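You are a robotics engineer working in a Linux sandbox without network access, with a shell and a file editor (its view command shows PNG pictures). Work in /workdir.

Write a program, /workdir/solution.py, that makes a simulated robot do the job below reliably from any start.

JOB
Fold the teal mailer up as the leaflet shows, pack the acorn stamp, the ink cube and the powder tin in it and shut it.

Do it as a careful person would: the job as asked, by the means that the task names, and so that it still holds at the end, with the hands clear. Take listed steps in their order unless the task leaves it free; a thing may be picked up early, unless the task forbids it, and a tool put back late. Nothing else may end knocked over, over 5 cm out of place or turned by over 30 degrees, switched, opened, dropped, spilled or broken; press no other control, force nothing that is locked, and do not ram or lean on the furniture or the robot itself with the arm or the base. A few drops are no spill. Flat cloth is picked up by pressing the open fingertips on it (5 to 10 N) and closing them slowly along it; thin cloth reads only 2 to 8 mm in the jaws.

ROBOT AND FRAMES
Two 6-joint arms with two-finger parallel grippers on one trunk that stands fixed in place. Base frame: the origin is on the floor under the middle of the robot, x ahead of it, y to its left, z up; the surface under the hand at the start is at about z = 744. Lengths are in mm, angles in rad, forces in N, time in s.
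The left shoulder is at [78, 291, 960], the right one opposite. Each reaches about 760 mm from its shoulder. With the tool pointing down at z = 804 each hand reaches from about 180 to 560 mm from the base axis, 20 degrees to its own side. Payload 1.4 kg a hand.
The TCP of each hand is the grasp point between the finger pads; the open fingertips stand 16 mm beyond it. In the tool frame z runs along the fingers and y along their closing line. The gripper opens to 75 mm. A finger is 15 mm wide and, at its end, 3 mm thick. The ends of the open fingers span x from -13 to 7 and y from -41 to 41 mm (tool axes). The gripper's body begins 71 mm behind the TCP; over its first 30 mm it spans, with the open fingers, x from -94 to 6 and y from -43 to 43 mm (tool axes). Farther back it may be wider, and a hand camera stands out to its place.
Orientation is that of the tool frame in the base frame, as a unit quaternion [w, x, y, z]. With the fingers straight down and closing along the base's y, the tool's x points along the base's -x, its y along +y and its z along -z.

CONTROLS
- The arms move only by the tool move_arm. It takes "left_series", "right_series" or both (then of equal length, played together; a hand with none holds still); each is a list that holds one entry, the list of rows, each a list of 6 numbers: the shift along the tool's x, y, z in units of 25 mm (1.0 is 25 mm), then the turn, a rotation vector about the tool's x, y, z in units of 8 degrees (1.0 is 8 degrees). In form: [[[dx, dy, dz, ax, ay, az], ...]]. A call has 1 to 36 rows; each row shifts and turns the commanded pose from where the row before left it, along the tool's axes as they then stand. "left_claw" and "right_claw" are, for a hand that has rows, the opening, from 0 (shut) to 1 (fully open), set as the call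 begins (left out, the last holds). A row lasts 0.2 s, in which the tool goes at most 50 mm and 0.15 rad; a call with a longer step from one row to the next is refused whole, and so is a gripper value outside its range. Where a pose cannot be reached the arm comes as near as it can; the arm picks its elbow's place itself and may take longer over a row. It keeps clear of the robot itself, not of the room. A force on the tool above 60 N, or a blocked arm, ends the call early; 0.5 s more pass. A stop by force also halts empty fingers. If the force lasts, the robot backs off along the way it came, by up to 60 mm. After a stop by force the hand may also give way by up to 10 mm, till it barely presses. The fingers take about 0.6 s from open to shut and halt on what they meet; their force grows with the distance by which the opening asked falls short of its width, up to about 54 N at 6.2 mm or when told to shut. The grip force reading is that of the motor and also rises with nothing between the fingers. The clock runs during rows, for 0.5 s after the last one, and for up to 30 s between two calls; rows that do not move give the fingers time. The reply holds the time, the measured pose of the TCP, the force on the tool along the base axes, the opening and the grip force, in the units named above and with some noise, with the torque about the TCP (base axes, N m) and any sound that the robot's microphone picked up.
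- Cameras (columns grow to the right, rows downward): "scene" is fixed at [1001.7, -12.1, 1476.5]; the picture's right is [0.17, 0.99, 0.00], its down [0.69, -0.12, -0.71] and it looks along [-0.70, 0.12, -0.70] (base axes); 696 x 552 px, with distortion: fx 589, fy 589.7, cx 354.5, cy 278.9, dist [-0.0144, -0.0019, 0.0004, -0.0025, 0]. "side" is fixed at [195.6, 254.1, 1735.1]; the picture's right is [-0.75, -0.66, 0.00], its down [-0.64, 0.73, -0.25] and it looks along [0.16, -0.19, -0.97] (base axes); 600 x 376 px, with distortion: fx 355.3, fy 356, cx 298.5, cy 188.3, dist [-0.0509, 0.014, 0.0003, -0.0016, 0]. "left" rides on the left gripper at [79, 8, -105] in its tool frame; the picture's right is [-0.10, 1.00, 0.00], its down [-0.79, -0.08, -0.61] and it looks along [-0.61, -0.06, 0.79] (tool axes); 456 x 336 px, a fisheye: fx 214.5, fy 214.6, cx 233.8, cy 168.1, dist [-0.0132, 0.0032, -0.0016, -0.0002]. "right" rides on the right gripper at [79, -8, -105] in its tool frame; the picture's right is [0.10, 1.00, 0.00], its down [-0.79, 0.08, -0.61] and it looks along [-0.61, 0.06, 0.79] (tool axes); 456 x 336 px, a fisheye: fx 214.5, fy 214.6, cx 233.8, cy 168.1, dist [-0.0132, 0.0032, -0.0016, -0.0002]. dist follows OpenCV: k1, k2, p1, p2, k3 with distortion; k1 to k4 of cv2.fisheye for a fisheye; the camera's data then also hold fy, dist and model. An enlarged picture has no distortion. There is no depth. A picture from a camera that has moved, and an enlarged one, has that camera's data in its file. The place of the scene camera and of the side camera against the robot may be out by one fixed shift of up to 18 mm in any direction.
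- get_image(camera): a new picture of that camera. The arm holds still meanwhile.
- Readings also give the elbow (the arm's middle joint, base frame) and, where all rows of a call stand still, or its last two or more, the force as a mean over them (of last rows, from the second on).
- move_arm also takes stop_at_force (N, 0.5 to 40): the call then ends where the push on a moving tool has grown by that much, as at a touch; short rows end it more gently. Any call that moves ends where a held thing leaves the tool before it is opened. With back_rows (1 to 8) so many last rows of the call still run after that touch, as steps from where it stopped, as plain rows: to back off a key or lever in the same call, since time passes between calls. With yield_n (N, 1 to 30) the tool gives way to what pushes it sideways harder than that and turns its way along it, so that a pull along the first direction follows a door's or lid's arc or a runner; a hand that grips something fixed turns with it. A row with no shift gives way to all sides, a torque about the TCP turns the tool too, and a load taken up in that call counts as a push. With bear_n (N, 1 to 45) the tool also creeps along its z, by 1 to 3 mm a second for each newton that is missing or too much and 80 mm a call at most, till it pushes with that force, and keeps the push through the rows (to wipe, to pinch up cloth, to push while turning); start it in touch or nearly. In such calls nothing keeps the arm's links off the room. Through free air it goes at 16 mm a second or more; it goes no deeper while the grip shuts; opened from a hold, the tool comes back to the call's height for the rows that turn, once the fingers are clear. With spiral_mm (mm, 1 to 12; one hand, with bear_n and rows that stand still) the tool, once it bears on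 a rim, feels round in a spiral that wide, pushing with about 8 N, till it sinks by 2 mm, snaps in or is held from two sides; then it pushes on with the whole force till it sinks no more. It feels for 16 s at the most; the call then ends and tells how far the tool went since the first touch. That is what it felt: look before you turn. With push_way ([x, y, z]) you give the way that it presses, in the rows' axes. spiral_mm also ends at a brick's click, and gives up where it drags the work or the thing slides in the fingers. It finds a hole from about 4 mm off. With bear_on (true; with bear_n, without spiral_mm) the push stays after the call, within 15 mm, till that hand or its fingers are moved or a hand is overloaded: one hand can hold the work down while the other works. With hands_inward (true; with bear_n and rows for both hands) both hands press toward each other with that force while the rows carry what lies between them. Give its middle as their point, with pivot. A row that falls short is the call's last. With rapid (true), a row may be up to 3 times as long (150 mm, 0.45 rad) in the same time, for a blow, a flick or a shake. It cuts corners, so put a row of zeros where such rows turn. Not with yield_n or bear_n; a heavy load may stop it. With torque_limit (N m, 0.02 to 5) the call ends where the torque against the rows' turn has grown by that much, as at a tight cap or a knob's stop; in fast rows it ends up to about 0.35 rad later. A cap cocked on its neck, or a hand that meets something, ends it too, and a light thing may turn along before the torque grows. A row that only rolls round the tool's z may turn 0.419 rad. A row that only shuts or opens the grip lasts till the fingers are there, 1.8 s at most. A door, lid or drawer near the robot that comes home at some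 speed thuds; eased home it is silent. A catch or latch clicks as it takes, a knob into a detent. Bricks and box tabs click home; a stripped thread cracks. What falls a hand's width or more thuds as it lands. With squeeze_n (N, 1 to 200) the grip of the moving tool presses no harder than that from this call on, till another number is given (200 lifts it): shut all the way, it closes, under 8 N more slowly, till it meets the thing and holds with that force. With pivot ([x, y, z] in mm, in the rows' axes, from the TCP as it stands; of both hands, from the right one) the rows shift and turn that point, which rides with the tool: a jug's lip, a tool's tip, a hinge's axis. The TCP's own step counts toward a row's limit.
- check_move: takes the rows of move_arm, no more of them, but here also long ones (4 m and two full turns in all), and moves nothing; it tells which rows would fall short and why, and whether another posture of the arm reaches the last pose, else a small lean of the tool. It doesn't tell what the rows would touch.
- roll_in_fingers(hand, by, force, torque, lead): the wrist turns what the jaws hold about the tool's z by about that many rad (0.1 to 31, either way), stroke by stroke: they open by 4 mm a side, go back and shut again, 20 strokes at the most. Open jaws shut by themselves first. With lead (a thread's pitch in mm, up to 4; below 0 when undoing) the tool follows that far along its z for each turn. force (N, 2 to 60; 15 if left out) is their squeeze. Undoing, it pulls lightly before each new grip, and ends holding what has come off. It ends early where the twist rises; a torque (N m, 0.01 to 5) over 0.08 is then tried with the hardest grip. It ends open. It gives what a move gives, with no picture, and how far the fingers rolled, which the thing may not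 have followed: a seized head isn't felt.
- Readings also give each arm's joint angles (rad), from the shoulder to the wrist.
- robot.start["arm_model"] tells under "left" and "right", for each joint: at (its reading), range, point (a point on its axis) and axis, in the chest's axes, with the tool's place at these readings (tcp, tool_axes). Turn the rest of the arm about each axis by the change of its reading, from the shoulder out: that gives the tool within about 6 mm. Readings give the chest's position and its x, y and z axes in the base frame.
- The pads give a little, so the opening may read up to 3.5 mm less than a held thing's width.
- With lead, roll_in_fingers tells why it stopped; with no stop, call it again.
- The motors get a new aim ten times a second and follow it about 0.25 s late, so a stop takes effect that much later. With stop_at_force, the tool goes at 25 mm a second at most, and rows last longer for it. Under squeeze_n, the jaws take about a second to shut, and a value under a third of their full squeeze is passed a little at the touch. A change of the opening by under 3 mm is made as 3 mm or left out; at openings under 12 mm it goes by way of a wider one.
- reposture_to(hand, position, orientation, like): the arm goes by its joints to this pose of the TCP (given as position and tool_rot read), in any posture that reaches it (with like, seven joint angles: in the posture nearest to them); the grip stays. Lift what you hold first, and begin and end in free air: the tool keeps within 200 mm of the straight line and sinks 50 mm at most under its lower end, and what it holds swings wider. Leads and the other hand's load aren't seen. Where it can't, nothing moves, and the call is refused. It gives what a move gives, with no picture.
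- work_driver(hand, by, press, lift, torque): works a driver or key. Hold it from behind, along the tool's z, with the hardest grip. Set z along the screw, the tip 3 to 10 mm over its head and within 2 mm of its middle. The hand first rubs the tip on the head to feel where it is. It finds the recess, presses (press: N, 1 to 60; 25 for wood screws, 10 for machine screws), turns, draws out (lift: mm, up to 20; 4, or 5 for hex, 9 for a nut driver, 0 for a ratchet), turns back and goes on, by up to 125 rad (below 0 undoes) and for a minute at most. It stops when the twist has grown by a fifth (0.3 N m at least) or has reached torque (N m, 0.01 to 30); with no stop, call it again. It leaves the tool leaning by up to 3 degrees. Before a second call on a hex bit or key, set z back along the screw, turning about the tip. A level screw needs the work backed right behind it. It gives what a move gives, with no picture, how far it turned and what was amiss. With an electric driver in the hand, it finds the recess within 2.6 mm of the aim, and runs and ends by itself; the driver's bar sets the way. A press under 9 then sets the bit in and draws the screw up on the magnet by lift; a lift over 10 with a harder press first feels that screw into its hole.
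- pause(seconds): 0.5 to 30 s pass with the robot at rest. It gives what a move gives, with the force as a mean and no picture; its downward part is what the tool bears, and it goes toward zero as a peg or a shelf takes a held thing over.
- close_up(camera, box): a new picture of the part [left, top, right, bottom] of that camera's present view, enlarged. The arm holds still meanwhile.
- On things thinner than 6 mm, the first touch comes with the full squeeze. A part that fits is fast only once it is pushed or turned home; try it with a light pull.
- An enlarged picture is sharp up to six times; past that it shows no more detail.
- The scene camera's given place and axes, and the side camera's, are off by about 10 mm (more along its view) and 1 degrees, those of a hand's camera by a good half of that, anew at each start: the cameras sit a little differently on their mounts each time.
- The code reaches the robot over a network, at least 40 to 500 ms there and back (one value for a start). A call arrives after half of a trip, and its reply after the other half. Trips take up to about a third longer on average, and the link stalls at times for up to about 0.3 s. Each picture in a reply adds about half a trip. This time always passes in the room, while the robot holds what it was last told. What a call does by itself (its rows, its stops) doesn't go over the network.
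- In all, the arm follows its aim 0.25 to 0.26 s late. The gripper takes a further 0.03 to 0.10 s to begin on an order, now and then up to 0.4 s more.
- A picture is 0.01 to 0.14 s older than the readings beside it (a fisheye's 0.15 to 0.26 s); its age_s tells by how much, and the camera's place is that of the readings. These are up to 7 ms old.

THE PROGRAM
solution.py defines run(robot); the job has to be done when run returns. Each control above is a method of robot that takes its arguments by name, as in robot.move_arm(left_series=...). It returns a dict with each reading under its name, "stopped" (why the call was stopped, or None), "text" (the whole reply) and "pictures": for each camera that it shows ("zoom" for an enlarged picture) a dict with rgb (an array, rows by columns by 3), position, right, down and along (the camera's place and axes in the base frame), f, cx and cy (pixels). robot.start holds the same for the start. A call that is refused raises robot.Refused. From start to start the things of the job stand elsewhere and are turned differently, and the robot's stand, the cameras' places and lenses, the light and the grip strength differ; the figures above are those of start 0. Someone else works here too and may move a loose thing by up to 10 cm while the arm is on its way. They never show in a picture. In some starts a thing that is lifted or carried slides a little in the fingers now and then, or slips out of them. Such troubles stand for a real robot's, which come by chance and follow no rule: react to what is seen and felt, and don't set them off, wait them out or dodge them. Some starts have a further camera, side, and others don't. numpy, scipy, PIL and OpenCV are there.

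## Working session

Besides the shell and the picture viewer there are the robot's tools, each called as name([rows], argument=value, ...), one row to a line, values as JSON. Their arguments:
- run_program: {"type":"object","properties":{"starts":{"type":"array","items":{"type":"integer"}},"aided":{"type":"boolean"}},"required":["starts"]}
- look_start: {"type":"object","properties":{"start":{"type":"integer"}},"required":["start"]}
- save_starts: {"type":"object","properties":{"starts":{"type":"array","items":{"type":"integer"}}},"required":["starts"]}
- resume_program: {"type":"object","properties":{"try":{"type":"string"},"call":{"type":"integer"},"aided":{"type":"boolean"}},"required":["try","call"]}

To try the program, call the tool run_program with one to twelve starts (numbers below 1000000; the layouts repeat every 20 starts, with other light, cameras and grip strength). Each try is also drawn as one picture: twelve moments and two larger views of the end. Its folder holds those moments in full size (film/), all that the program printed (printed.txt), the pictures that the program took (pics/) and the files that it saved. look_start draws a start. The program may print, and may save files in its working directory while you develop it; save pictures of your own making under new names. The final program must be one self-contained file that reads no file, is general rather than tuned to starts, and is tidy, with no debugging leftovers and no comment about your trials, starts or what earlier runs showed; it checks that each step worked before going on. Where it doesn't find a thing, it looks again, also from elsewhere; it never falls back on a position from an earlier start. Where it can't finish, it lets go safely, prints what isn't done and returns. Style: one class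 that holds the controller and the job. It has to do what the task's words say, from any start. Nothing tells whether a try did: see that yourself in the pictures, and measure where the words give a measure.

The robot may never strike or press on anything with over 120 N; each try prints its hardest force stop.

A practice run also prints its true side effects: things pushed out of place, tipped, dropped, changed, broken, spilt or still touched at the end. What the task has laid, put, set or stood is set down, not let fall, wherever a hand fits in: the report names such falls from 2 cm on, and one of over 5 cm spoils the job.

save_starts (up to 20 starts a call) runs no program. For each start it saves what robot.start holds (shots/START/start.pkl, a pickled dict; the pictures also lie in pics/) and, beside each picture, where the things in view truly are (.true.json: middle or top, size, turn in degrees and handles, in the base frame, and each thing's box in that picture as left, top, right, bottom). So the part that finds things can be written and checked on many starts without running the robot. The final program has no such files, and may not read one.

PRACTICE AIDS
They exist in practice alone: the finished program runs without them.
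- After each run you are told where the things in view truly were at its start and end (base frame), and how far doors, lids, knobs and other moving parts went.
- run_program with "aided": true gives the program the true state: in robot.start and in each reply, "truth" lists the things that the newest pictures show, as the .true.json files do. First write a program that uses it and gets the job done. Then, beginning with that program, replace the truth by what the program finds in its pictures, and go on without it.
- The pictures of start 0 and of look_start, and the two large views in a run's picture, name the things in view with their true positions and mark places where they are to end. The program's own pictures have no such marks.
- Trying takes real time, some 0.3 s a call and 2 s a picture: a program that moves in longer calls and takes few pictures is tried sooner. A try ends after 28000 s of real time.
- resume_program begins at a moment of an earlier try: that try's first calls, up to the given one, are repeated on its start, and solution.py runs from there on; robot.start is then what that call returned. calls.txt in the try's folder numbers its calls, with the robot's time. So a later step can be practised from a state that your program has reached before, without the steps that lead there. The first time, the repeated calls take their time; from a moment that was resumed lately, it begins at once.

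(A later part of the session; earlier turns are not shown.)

View /workdir/v/a.png

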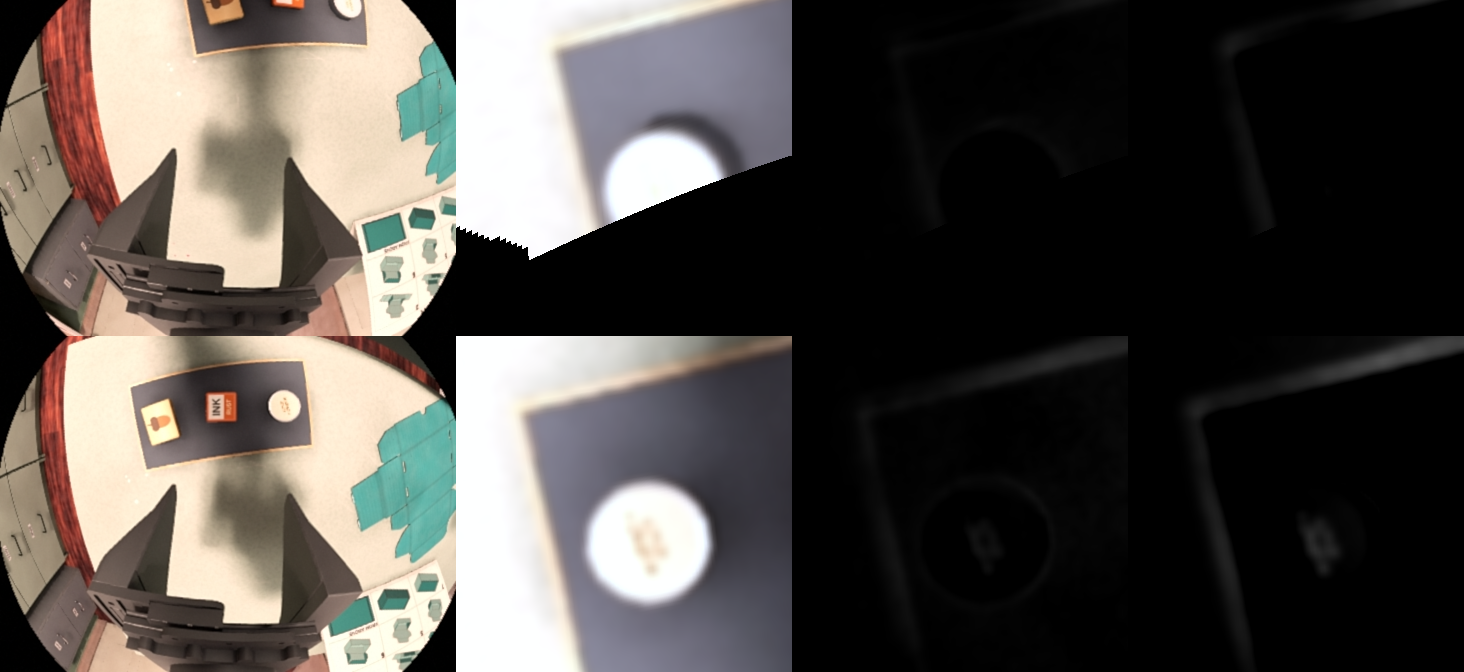

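```bash
cd /workdir && wc -l dev/*.py
```

```text
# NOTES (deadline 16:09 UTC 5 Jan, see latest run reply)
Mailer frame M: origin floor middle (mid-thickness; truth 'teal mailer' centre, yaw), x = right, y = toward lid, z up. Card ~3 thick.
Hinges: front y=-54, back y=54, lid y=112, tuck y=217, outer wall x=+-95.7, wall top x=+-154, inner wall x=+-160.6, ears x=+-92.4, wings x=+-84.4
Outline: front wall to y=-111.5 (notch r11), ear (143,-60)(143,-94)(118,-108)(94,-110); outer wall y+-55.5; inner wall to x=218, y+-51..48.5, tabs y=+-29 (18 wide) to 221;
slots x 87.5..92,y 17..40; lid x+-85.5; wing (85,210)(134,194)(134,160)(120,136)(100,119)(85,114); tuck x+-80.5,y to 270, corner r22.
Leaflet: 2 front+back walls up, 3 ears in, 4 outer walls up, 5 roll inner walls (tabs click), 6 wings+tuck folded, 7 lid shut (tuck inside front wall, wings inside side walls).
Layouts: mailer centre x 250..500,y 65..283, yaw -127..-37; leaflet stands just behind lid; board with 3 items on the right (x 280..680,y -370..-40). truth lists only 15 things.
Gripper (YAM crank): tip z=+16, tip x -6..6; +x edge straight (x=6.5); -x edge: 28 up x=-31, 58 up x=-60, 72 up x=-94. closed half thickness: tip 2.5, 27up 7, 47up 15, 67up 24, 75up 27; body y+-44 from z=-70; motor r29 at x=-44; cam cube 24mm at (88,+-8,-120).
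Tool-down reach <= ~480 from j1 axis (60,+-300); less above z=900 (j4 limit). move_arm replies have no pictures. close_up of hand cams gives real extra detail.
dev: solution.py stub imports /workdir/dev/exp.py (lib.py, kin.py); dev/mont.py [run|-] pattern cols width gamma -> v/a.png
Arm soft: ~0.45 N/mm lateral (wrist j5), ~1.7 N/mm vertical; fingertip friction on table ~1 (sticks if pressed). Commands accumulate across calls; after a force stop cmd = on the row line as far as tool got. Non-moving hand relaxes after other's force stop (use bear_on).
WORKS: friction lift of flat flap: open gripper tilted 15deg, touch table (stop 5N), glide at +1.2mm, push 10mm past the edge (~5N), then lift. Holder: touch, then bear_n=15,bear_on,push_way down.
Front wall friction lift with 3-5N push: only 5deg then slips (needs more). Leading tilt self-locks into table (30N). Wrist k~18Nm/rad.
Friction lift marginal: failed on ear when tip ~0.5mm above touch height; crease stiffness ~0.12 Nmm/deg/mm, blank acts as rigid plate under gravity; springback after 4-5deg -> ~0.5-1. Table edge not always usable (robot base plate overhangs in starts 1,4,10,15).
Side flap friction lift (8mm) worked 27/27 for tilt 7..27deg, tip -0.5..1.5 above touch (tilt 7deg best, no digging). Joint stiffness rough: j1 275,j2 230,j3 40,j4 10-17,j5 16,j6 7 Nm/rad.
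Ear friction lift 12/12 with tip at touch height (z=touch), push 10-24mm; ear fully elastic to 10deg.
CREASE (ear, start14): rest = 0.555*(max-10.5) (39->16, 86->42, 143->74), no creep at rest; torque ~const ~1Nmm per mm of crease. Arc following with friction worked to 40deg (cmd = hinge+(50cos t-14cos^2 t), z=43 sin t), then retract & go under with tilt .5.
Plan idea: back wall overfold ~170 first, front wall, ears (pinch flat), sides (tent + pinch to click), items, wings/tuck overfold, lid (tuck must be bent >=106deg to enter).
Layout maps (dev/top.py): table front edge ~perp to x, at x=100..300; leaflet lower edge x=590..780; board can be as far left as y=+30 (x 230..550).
Front wall friction lift WORKS with 11-15N push in line with holder (40N), using compliance feed-forward c.loaded(); 7N fails. Self-collision check acts on COMMANDED pose (~10-15mm margin), reported only in text ("out of reach ... would meet the other arm"), 'stopped' stays None.
    46 dev/a_cal.py
    20 dev/a_cal2.py
    26 dev/col.py
    51 dev/dry.py
    26 dev/e1.py
    14 dev/ed.py
     2 dev/exp.py
    44 dev/feas.py
    19 dev/fit2.py
    25 dev/fitcol.py
   141 dev/hook.py
   188 dev/job.py
   188 dev/job_E.py
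    78 dev/job_old1.py
   135 dev/job_old2.py
   160 dev/job_old3.py
    39 dev/kin.py
   149 dev/lib.py
    13 dev/mont.py
    15 dev/reach.py
    20 dev/rect.py
    33 dev/relook.py
    16 dev/rg.py
     5 dev/showlog.py
   158 dev/sim.py
  1360 dev/sol.py
  1024 dev/sol_60.py
  1325 dev/sol_65.py
  1360 dev/sol_69.py
    17 dev/stiff.py
    13 dev/t_cal.py
    13 dev/t_f.py
    11 dev/t_it.py
     9 dev/t_it2.py
    17 dev/t_k.py
    19 dev/t_k2.py
    19 dev/t_needle.py
    22 dev/t_off.py
    19 dev/t_reach.py
    16 dev/t_sv.py
     6 dev/t_w.py
    20 dev/top.py
    37 dev/vis.py
  6918 total
```

```bash
cd /workdir && sed -n 1,420p dev/sol.py
```

```text
"""Folds the teal mailer, packs the three things in it and shuts it.

Places on the mailer are given in its own frame: origin in the middle of the floor, x to the right,
y toward the lid, z up. Lengths are in mm, forces in N and fold angles in degrees.
"""
import re
from collections import namedtuple
from functools import partial

import cv2
import numpy as np
from scipy.optimize import least_squares
from scipy.spatial.transform import Rotation

LEFT, RIGHT = HANDS = ('left', 'right')
SIDE = {LEFT: -1, RIGHT: 1}
OTHER = {LEFT: RIGHT, RIGHT: LEFT}
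X, Y, Z = np.eye(3)
ZERO = np.zeros(3)
JOINTS = [0, 1, 3, 4, 5, 6]
STIFFNESS = np.array([280, 280, 280, 14.5, 12, 8]) * 1e3    # of the joints, N mm per rad
TIP = 16 * Z
# Sections through a finger in the tool frame: z, least x, inner y, outer y.
FINGER = [(16, -7, 0, 2.5), (-11, -30, 0, 7), (-42, -60, 1, 20), (-70, -94, 1, 27)]
ROUNDING = np.array([.6, -.4, 2.4])    # the rounded fingertips lie so much beyond where their outline puts them
# Balls that make up forearm, wrist and hand: how many joints move each, its middle in its link's frame, its radius.
BULK = np.array([(3, x, 0, 59 - .23 * x, 43) for x in (60, 110, 160, 210, 256)]
                + [(4, x, 0, -73, 33) for x in (0, 36, 72)]
                + [(6, -44, 0, z, 32) for z in (-95, -130, -165)] + [(6, 88, 0, -120, 18), (6, 45, 0, -122, 14)]
                + [(6, x, y, -72, 15) for x in (-8, -44, -80) for y in (-30, 30)])
# The estimate holds 18 errors for each arm (joints, tool, base), then the mailer's x, y, z and yaw.
ERRORS = {LEFT: slice(0, 18), RIGHT: slice(18, 36)}
PLACE = slice(36, 40)
CHART = np.arange(130, 860, 2.), np.arange(-300, 600, 2.)    # the x and y of the table that are mapped

STAMP, CUBE, TIN = THINGS = 'acorn stamp', 'ink cube', 'powder tin'
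BLOCKS = {STAMP: ((50, 38, 20), 17), CUBE: ((36, 36, 18), 11)}    # size, and how far down it is warm in colour

Thing = namedtuple('Thing', 'match foot angle sides')
Panel = namedtuple('Panel', 'parent hinge axis outline')
Aim = namedtuple('Aim', 'point axes tip force')


def vec(*values):
    return np.array(values, float)


def unit(v):
    return v / (np.linalg.norm(v, axis=-1, keepdims=True) + 1e-12)


def sin(degrees):
    return np.sin(np.radians(degrees))


def cos(degrees):
    return np.cos(np.radians(degrees))


def rot(vector):
    return cv2.Rodrigues(np.asarray(vector, float))[0]


def rotvec(matrix):
    return Rotation.from_matrix(matrix).as_rotvec()


def cross(v):
    return np.array([[0, -v[2], v[1]], [v[2], 0, -v[0]], [-v[1], v[0], 0]])


def carry(offset):
    """Matrix that carries a small shift and turn over to a point at this offset."""
    matrix = np.eye(6)
    matrix[:3, 3:] = -cross(offset)
    return matrix


def facing(along, camera):
    """Tool axes with the fingers along one direction and the camera on the side of another."""
    z = unit(along)
    y = unit(cross(z) @ camera)
    return np.column_stack([cross(y) @ z, y, z])


def leaning(to_x, to_y, camera):
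    """Tool axes with the fingers pointing down and by so many degrees toward x and y."""
    return facing(vec(sin(to_x) / cos(to_x), sin(to_y) / cos(to_y), -1), camera)


def pad(axes, way, claw):
    """The end of the finger that comes last when the open gripper goes this way."""
    return TIP - 37.5 * claw * np.sign(axes[:, 1] @ way) * Y


def swung(way, angle):
    """For a panel whose hinge lies this way from its edge: the way to the hinge, and onward, at this angle."""
    return way * cos(angle) - Z * sin(angle), way * sin(angle) + Z * cos(angle)


def blank():
    """The mailer's panels as they lie flat, parents first, outlines anticlockwise."""
    def whole(half):
        return half + [(-x, y) for x, y in half[::-1]]

    panels = {
        'floor': Panel(None, 54 * Y, -X, whole([(95.7, -54), (95.7, 54)])),
        'front': Panel('floor', -54 * Y, -X,
                       whole([(4, -101), (9, -105), (11, -111.5), (92.4, -111.5), (92.4, -54)])),
        'back': Panel(None, 54 * Y, X, whole([(92.4, 54), (92.4, 112)])),
        'lid': Panel('back', 112 * Y, X, whole([(84.4, 112), (84.4, 217)])),
        'tuck': Panel('lid', 217 * Y, X, whole([(80.5, 217), (80.5, 248), (77.6, 259), (69.5, 267), (58.5, 270)])),
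    }
    ear = [(92.4, 57.7), (143, 60), (143, 94), (118, 108), (92.4, 110)]
    for hand, k in SIDE.items():
        for name, parent, outline in (
                ('wing', 'lid', [(84.4, 114), (100, 119), (120, 136), (134, 160), (134, 194), (84.4, 210)]),
                ('front ear', 'front', [(x, -y) for x, y in ear[::-1]]),
                ('back ear', 'back', ear),
                ('outer', 'floor', [(95.7, -55.5), (154, -55.5), (154, 55.5), (95.7, 55.5)]),
                ('top', hand + ' outer', [(154, -51), (160.6, -51), (160.6, 51), (154, 51)]),
                ('inner', hand + ' top', [(160.6, -51), (218, -48.5), (218, 48.5), (160.6, 51)])):
            panels[f'{hand} {name}'] = Panel(parent, k * outline[0][0] * X, -k * Y,
                                             [(k * x, y) for x, y in outline][::k])
    return panels


def rims():
    """Points along all panel edges: their panel's number, their place and the way out."""
    rows = []
    for number, panel in enumerate(PANELS.values()):
        corners = np.array(panel.outline, float)
        for start, edge in zip(corners, np.roll(corners, -1, 0) - corners):
            count, along = max(1, round(np.linalg.norm(edge) / 5)), unit(edge)
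            rows += [(number, *(start + edge * (i + .5) / count), 0, along[1], -along[0], 0) for i in range(count)]
    rows = np.array(rows)
    return rows[:, 0].astype(int), rows[:, 1:4], rows[:, 4:]


PANELS = blank()
NUMBER = {name: i for i, name in enumerate(PANELS)}
RIM_PANEL, RIM, RIM_OUT = rims()


def project(camera, points):
    """Pixels at which a camera sees points of the base frame."""
    points = points - camera['position']
    x, y, z = (points @ camera[axis] for axis in ('right', 'down', 'along'))
    d = camera.get('dist', np.zeros(5))
    if camera.get('model') == 'fisheye':
        r = np.hypot(x, y) + 1e-9
        t = np.minimum(np.arctan2(r, z), 1.7)
        scale = t * np.polyval([d[3], d[2], d[1], d[0], 1], t * t) / r
    else:
        z = np.maximum(z, 1)
        scale = np.polyval([d[1], d[0], 1], np.minimum((x * x + y * y) / (z * z), 1.5)) / z
    return np.stack([camera['f'] * x * scale + camera['cx'],
                     camera.get('fy', camera['f']) * y * scale + camera['cy']], -1)


def shifted(camera, motion):
    """The camera after a shift and a turn about its own place."""
    turn = rot(motion[3:6])
    return dict(camera, position=camera['position'] + motion[:3],
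                **{axis: turn @ camera[axis] for axis in ('right', 'down', 'along')})


def sample(image, pixels):
    """Values of an image at a table of pixels; NaN outside it."""
    return cv2.remap(image, pixels.astype('f4'), None, cv2.INTER_LINEAR, borderValue=(np.nan,) * 3)


def distance(mask):
    """How many pixels each pixel lies from the mask."""
    return cv2.distanceTransform((~mask).astype('u1'), cv2.DIST_L2, 5).clip(0, 1e4)


def grid(xs, ys, z):
    return np.stack(np.broadcast_arrays(xs[:, None], ys[None], float(z)), -1)


class Trouble(Exception):
    """A step didn't work."""


class Job:
    def __init__(self, robot):
        self.robot = robot
        self.readings = robot.start
        self.arms = {}
        for hand in HANDS:
            model, chest = robot.start['arm_model'][hand], robot.start['chest position']
            arm = {key: np.array(model[key], float)[JOINTS] for key in ('at', 'range', 'point', 'axis')}
            arm.update(point=arm['point'] + chest, axis=unit(arm['axis']), tcp=np.add(model['tcp'], chest),
                       axes=rot(rotvec(np.transpose(model['tool_axes']))))
            arm['range'] += [.03, -.03]
            arm['range'][2, 0] = .6
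            self.arms[hand] = arm
        self.estimate = np.r_[np.zeros(36), 380, 170, 742, -np.pi / 2]
        spread = np.r_[np.radians([1, 1, 2, 3, 3, 3]), [3] * 3, [.015] * 3, [6] * 3, [.015] * 3]
        self.doubt = np.diag(np.r_[spread, spread, 30, 30, 12, .1] ** 2)
        self.folds, self.play = np.zeros(len(PANELS)), np.zeros(len(PANELS))
        self.mount = {hand: np.zeros(6) for hand in HANDS}
        self.table_hue = {}
        self.labels = np.full((1200, 1200), 255, 'u1')
        for number, panel in enumerate(PANELS.values()):
            cv2.fillPoly(self.labels, [np.round(np.array(panel.outline) * 2 + 600).astype('i4')], number)
        self.command = {hand: self.read_pose(hand) for hand in HANDS}
        self.posture = {hand: self.joints(hand) for hand in HANDS}
        self.wound = dict(self.posture)
        self.aims = {hand: Aim(*self.read_pose(hand), ZERO, ZERO) for hand in HANDS}
        self.claw = {hand: 1. for hand in HANDS}
        self.clicks = 0
        self.room = None
        self.things, self.row, self.lengths = {}, list(THINGS), dict.fromkeys(THINGS, 46)

    # ---- Where the arms are

    def joints(self, hand):
        return np.array(self.readings[hand + '_joint angles'])[JOINTS]

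    def gap(self, hand):
        return self.readings[hand + '_finger_gap']

    def load(self, hand):
        return np.linalg.norm(self.readings[hand + '_force'])

    def read_pose(self, hand):
        return (np.array(self.readings[hand + '_position'], float),
                Rotation.from_quat(np.roll(self.readings[hand + '_tool_rot'], -1)).as_matrix())

    def links(self, hand, q):
        """A point on each joint's axis, these axes, the TCP and the tool's axes, as the motors would read them."""
        arm = self.arms[hand]
        turn, shift, points, axes = np.eye(3), ZERO, [], []
        for point, axis, angle in zip(arm['point'], arm['axis'], q - arm['at']):
            points.append(turn @ point + shift)
            axes.append(turn @ axis)
            turn = turn @ rot(axis * angle)
            shift = points[-1] - turn @ point
        return np.array(points), np.array(axes), turn @ arm['tcp'] + shift, turn @ arm['axes']

    def chain(self, hand, q):
        """TCP, tool axes and Jacobian at these joint angles."""
        points, axes, tcp, tool = self.links(hand, q)
        return tcp, tool, np.hstack([np.cross(axes, tcp - points), axes]).T

    def balls(self, hand, q):
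        """The middles of an arm's balls, and how each joint moves them."""
        points, axes, tcp, tool = self.links(hand, q)
        frames = {count: (points[count - 1], np.column_stack([x, axes[1], cross(x) @ axes[1]]))
                  for count, x in ((3, unit(points[3] - points[2])), (4, axes[4]))}
        frames[6] = tcp, tool
        middles = np.vstack([origin + BULK[BULK[:, 0] == count, 1:4] @ turn.T for count, (origin, turn) in frames.items()])
        return middles, np.cross(axes, middles[:, None] - points) * (np.arange(6) < BULK[:, :1])[..., None]

    def error_basis(self, hand, tcp, axes, jacobian):
        """How each of an arm's errors shifts and turns its tool."""
        return np.hstack([jacobian, np.kron(np.eye(2), axes), carry(tcp - self.arms[hand]['point'][0])])

    def corrected(self, hand, tcp, axes, jacobian):
        error = self.error_basis(hand, tcp, axes, jacobian) @ self.estimate[ERRORS[hand]]
        return tcp + error[:3], rot(error[3:]) @ axes

    def pose(self, hand):
        """Where the tool truly is."""
        return self.corrected(hand, *self.read_pose(hand), self.chain(hand, self.joints(hand))[2])

    def frame(self):
        place = self.estimate[PLACE]
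        return place[:3].copy(), rot(place[3] * Z)

    def tip(self, hand):
        """Where the point of the tool that was last aimed has got to, in the mailer's frame."""
        (tcp, axes), (origin, turn) = self.pose(hand), self.frame()
        return (tcp + axes @ self.aims[hand].tip - origin) @ turn

    def lag(self, hand, aim):
        """What is missing from there to an aim, in the base frame."""
        origin, turn = self.frame()
        return aim.point - origin - turn @ self.tip(hand)

    # ---- Moving

    def aim(self, point, axes, force=ZERO, tip=TIP):
        """An aim in the mailer's frame: the tool's point `tip` is at `point` and pushes with `force`."""
        origin, turn = self.frame()
        return Aim(origin + turn @ point, turn @ axes, tip, turn @ force)

    def solve(self, hand, aim, margin=0):
        """The pose to command for an aim, so that the soft joints give its force.

        The point is met; the tool's lean gives way to the joints' ends, the other arm, the base plate and the table.
        """
        q, (low, high) = self.posture[hand], self.arms[hand]['range'].T
        things = np.reshape([thing.foot for thing in self.things.values()], (-1, 3))
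        others = np.vstack([self.balls(OTHER[hand], self.wound[OTHER[hand]])[0], self.arms[hand]['point'][1]])
        berths = np.r_[BULK[:, 4] + 24 + margin, 75 + margin, [42] * len(things), 35 + margin, 112]
        for _ in range(25):
            read = self.chain(hand, q)
            tcp, axes = self.corrected(hand, *read)
            jacobian = carry(axes @ aim.tip) @ read[2]
            twist = aim.force @ jacobian[:3] / STIFFNESS
            wound = q + twist / max(1, abs(twist).max() / .31)
            over = wound - np.clip(wound, low + .02 + margin / 200, high - .02 - margin / 200)
            middles, levers = self.balls(hand, wound)
            off_plate = np.maximum(middles - (140, 0, 850), 1) * (1, 0, 1)
            unwound = (middles + (q - wound) @ levers)[:, None]
            away = np.hstack([middles[:, None] - others, unwound - things, off_plate[:, None],
                              (unwound - self.frame()[0] + 100) * Z])
            short = BULK[:, 4:] + berths - np.linalg.norm(away, axis=2)
            near = np.nonzero(short > 0)
            rows = [jacobian[:3], 20 * jacobian[3:], 300 * np.diag(over != 0), 3 * np.eye(6),
                    np.einsum('nk,njk->nj', unit(away[near]), levers[near[0]])]
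            misses = [aim.point - tcp - axes @ aim.tip, 20 * rotvec(aim.axes @ axes.T), -300 * over, np.zeros(6),
                      short[near]]
            step = np.linalg.lstsq(np.vstack(rows), np.concatenate(misses), rcond=None)[0]
            q = q + step * min(1, .2 / (abs(step).max() + 1e-9))
            if abs(step).max() < 1e-3:
                break
        self.posture[hand], self.wound[hand] = q, np.clip(wound, low, high)
        return self.links(hand, self.wound[hand])[2:]

    def route(self, hand, aims, step):
        """Aims in small steps on the way through these; the roll takes the way that the wrist allows."""
        def tilt_and_roll(aim):
            tilt = cross(-Z) @ aim.axes[:, 2]
            tilt = unit(tilt) * np.arctan2(np.linalg.norm(tilt), -aim.axes[2, 2])
            camera, home = rot(-tilt) @ aim.axes[:, 0], self.arms[hand]['point'][0] - aim.point
            easy = np.arctan2(-home[1], -home[0]) + np.pi
            return np.r_[tilt[:2], easy + (np.arctan2(camera[1], camera[0]) - easy + np.pi) % (2 * np.pi) - np.pi]

        steps = []
        for goal in aims:
            start = self.aims[hand]
            a, b = tilt_and_roll(start), tilt_and_roll(goal)
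            length = np.linalg.norm(goal.point - start.point)
            count = 1 + int(max(length / step, np.linalg.norm(b - a) / .115))
            for t in np.arange(1, count + 1) / count:
                turn = a + (b - a) * t
                between = Aim(*(u + (v - u) * t for u, v in zip(start, goal)))
                steps.append(between._replace(axes=rot([*turn[:2], 0]) @ rot(turn[2] * Z) @ np.diag([1., -1, -1])))
            self.aims[hand] = goal
        return steps

    def spread_out(self, goals, step):
        """Puts poses between these, so that no row is too long. Gives each with the number of the goal it leads to."""
        poses, last = [], self.command
        for number, goal in enumerate(goals):
            ways = {hand: (p - last[hand][0], rotvec(r @ last[hand][1].T)) for hand, (p, r) in goal.items()}
            count = 1 + int(max(max(np.linalg.norm(shift) / (1.4 * step), np.linalg.norm(turn) / .14)
                                for shift, turn in ways.values()))
            for t in np.arange(1, count + 1) / count:
                poses.append((number, {hand: (last[hand][0] + shift * t, rot(turn * t) @ last[hand][1])
                                       for hand, (shift, turn) in ways.items()}))
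            last = goal
        return poses

    def send(self, poses, options):
        arguments = dict(options)
        for hand in poses[0]:
            rows = []
            for pose in poses:
                (p, r), (p1, r1) = self.command[hand], pose[hand]
                rows.append(np.r_[(p1 - p) @ r / 25, np.degrees(rotvec(r.T @ r1)) / 8].tolist())
                self.command[hand] = pose[hand]
            arguments.update({hand + '_series': [rows], hand + '_claw': float(self.claw[hand])})
        self.readings = self.robot.move_arm(**arguments)
        self.clicks += ''.join(re.findall('heard:.*', self.readings['text'])).count('click')
        return self.readings['stopped'] or ''.join(re.findall(r'\w+ hand out of reach.*', self.readings['text']))

    def move(self, aims, step=30, claws=None, **options):
        """Takes each hand of `aims` through its list, at about `step` mm a row.

        Where an arm falls short, it goes on with wider margins; where card leaves the fingers, it just goes on.
        """
        self.claw.update(claws or {})
        routes = {hand: self.route(hand, aims[hand], step) for hand in aims}
        rest, margin, kept = range(max(map(len, routes.values()))), 0, {}
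        while rest:
            todo = self.spread_out([kept | {hand: self.solve(hand, route[min(i, len(route) - 1)], margin)
                                            for hand, route in routes.items()} for i in rest], step)
            while todo and not (stop := self.send([pose for _, pose in todo[:36]], options)):
                del todo[:36]
            if not todo:
                return
            rest = rest[todo[min(int(re.search(r'\d+|$', stop).group() or 1), len(todo)) - 1][0]:]
            if self.readings['stopped']:
                kept, options = dict(self.command), {}
            for hand in HANDS if self.readings['stopped'] else aims:
                self.command[hand], self.posture[hand] = self.read_pose(hand), self.joints(hand)
            margin += 5 * ('out of reach' in stop)
            if margin > 20 or not re.search('held thing|out of reach', stop):
                raise Trouble(stop)

    def go(self, hand, *aims, step=30, claw=None, **options):
        self.move({hand: aims}, step, None if claw is None else {hand: claw}, **options)

    def to(self, hand, axes, *points, tip=TIP, **options):
        self.go(hand, *[self.aim(point, axes, tip=tip) for point in points], **options)

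    def shift(self, hand, *shifts, **options):
        """Stops pushing and goes to these offsets from the last aim."""
        aim, turn = self.aims[hand], self.frame()[1]
        self.go(hand, *[aim._replace(point=aim.point + turn @ shift, force=ZERO) for shift in shifts], **options)

    def grip(self, hand, claw, **options):
        self.go(hand, *[self.aims[hand]] * 3, claw=claw, **options)

    def park(self, *hands):
        self.move({hand: [Aim(vec(300, 50 - 350 * SIDE[hand], 934), leaning(0, 0, -X), TIP, ZERO)] for hand in hands})

    # ---- Seeing the mailer

    def picture(self, hand, box=None):
        """A new picture of a hand's camera, whose place is corrected for its mount and for the arm's errors."""
        if box is None:
            camera = self.robot.get_image(camera=hand)['pictures'][hand]
        else:
            camera = self.robot.close_up(camera=hand, box=box)['pictures']['zoom']
```

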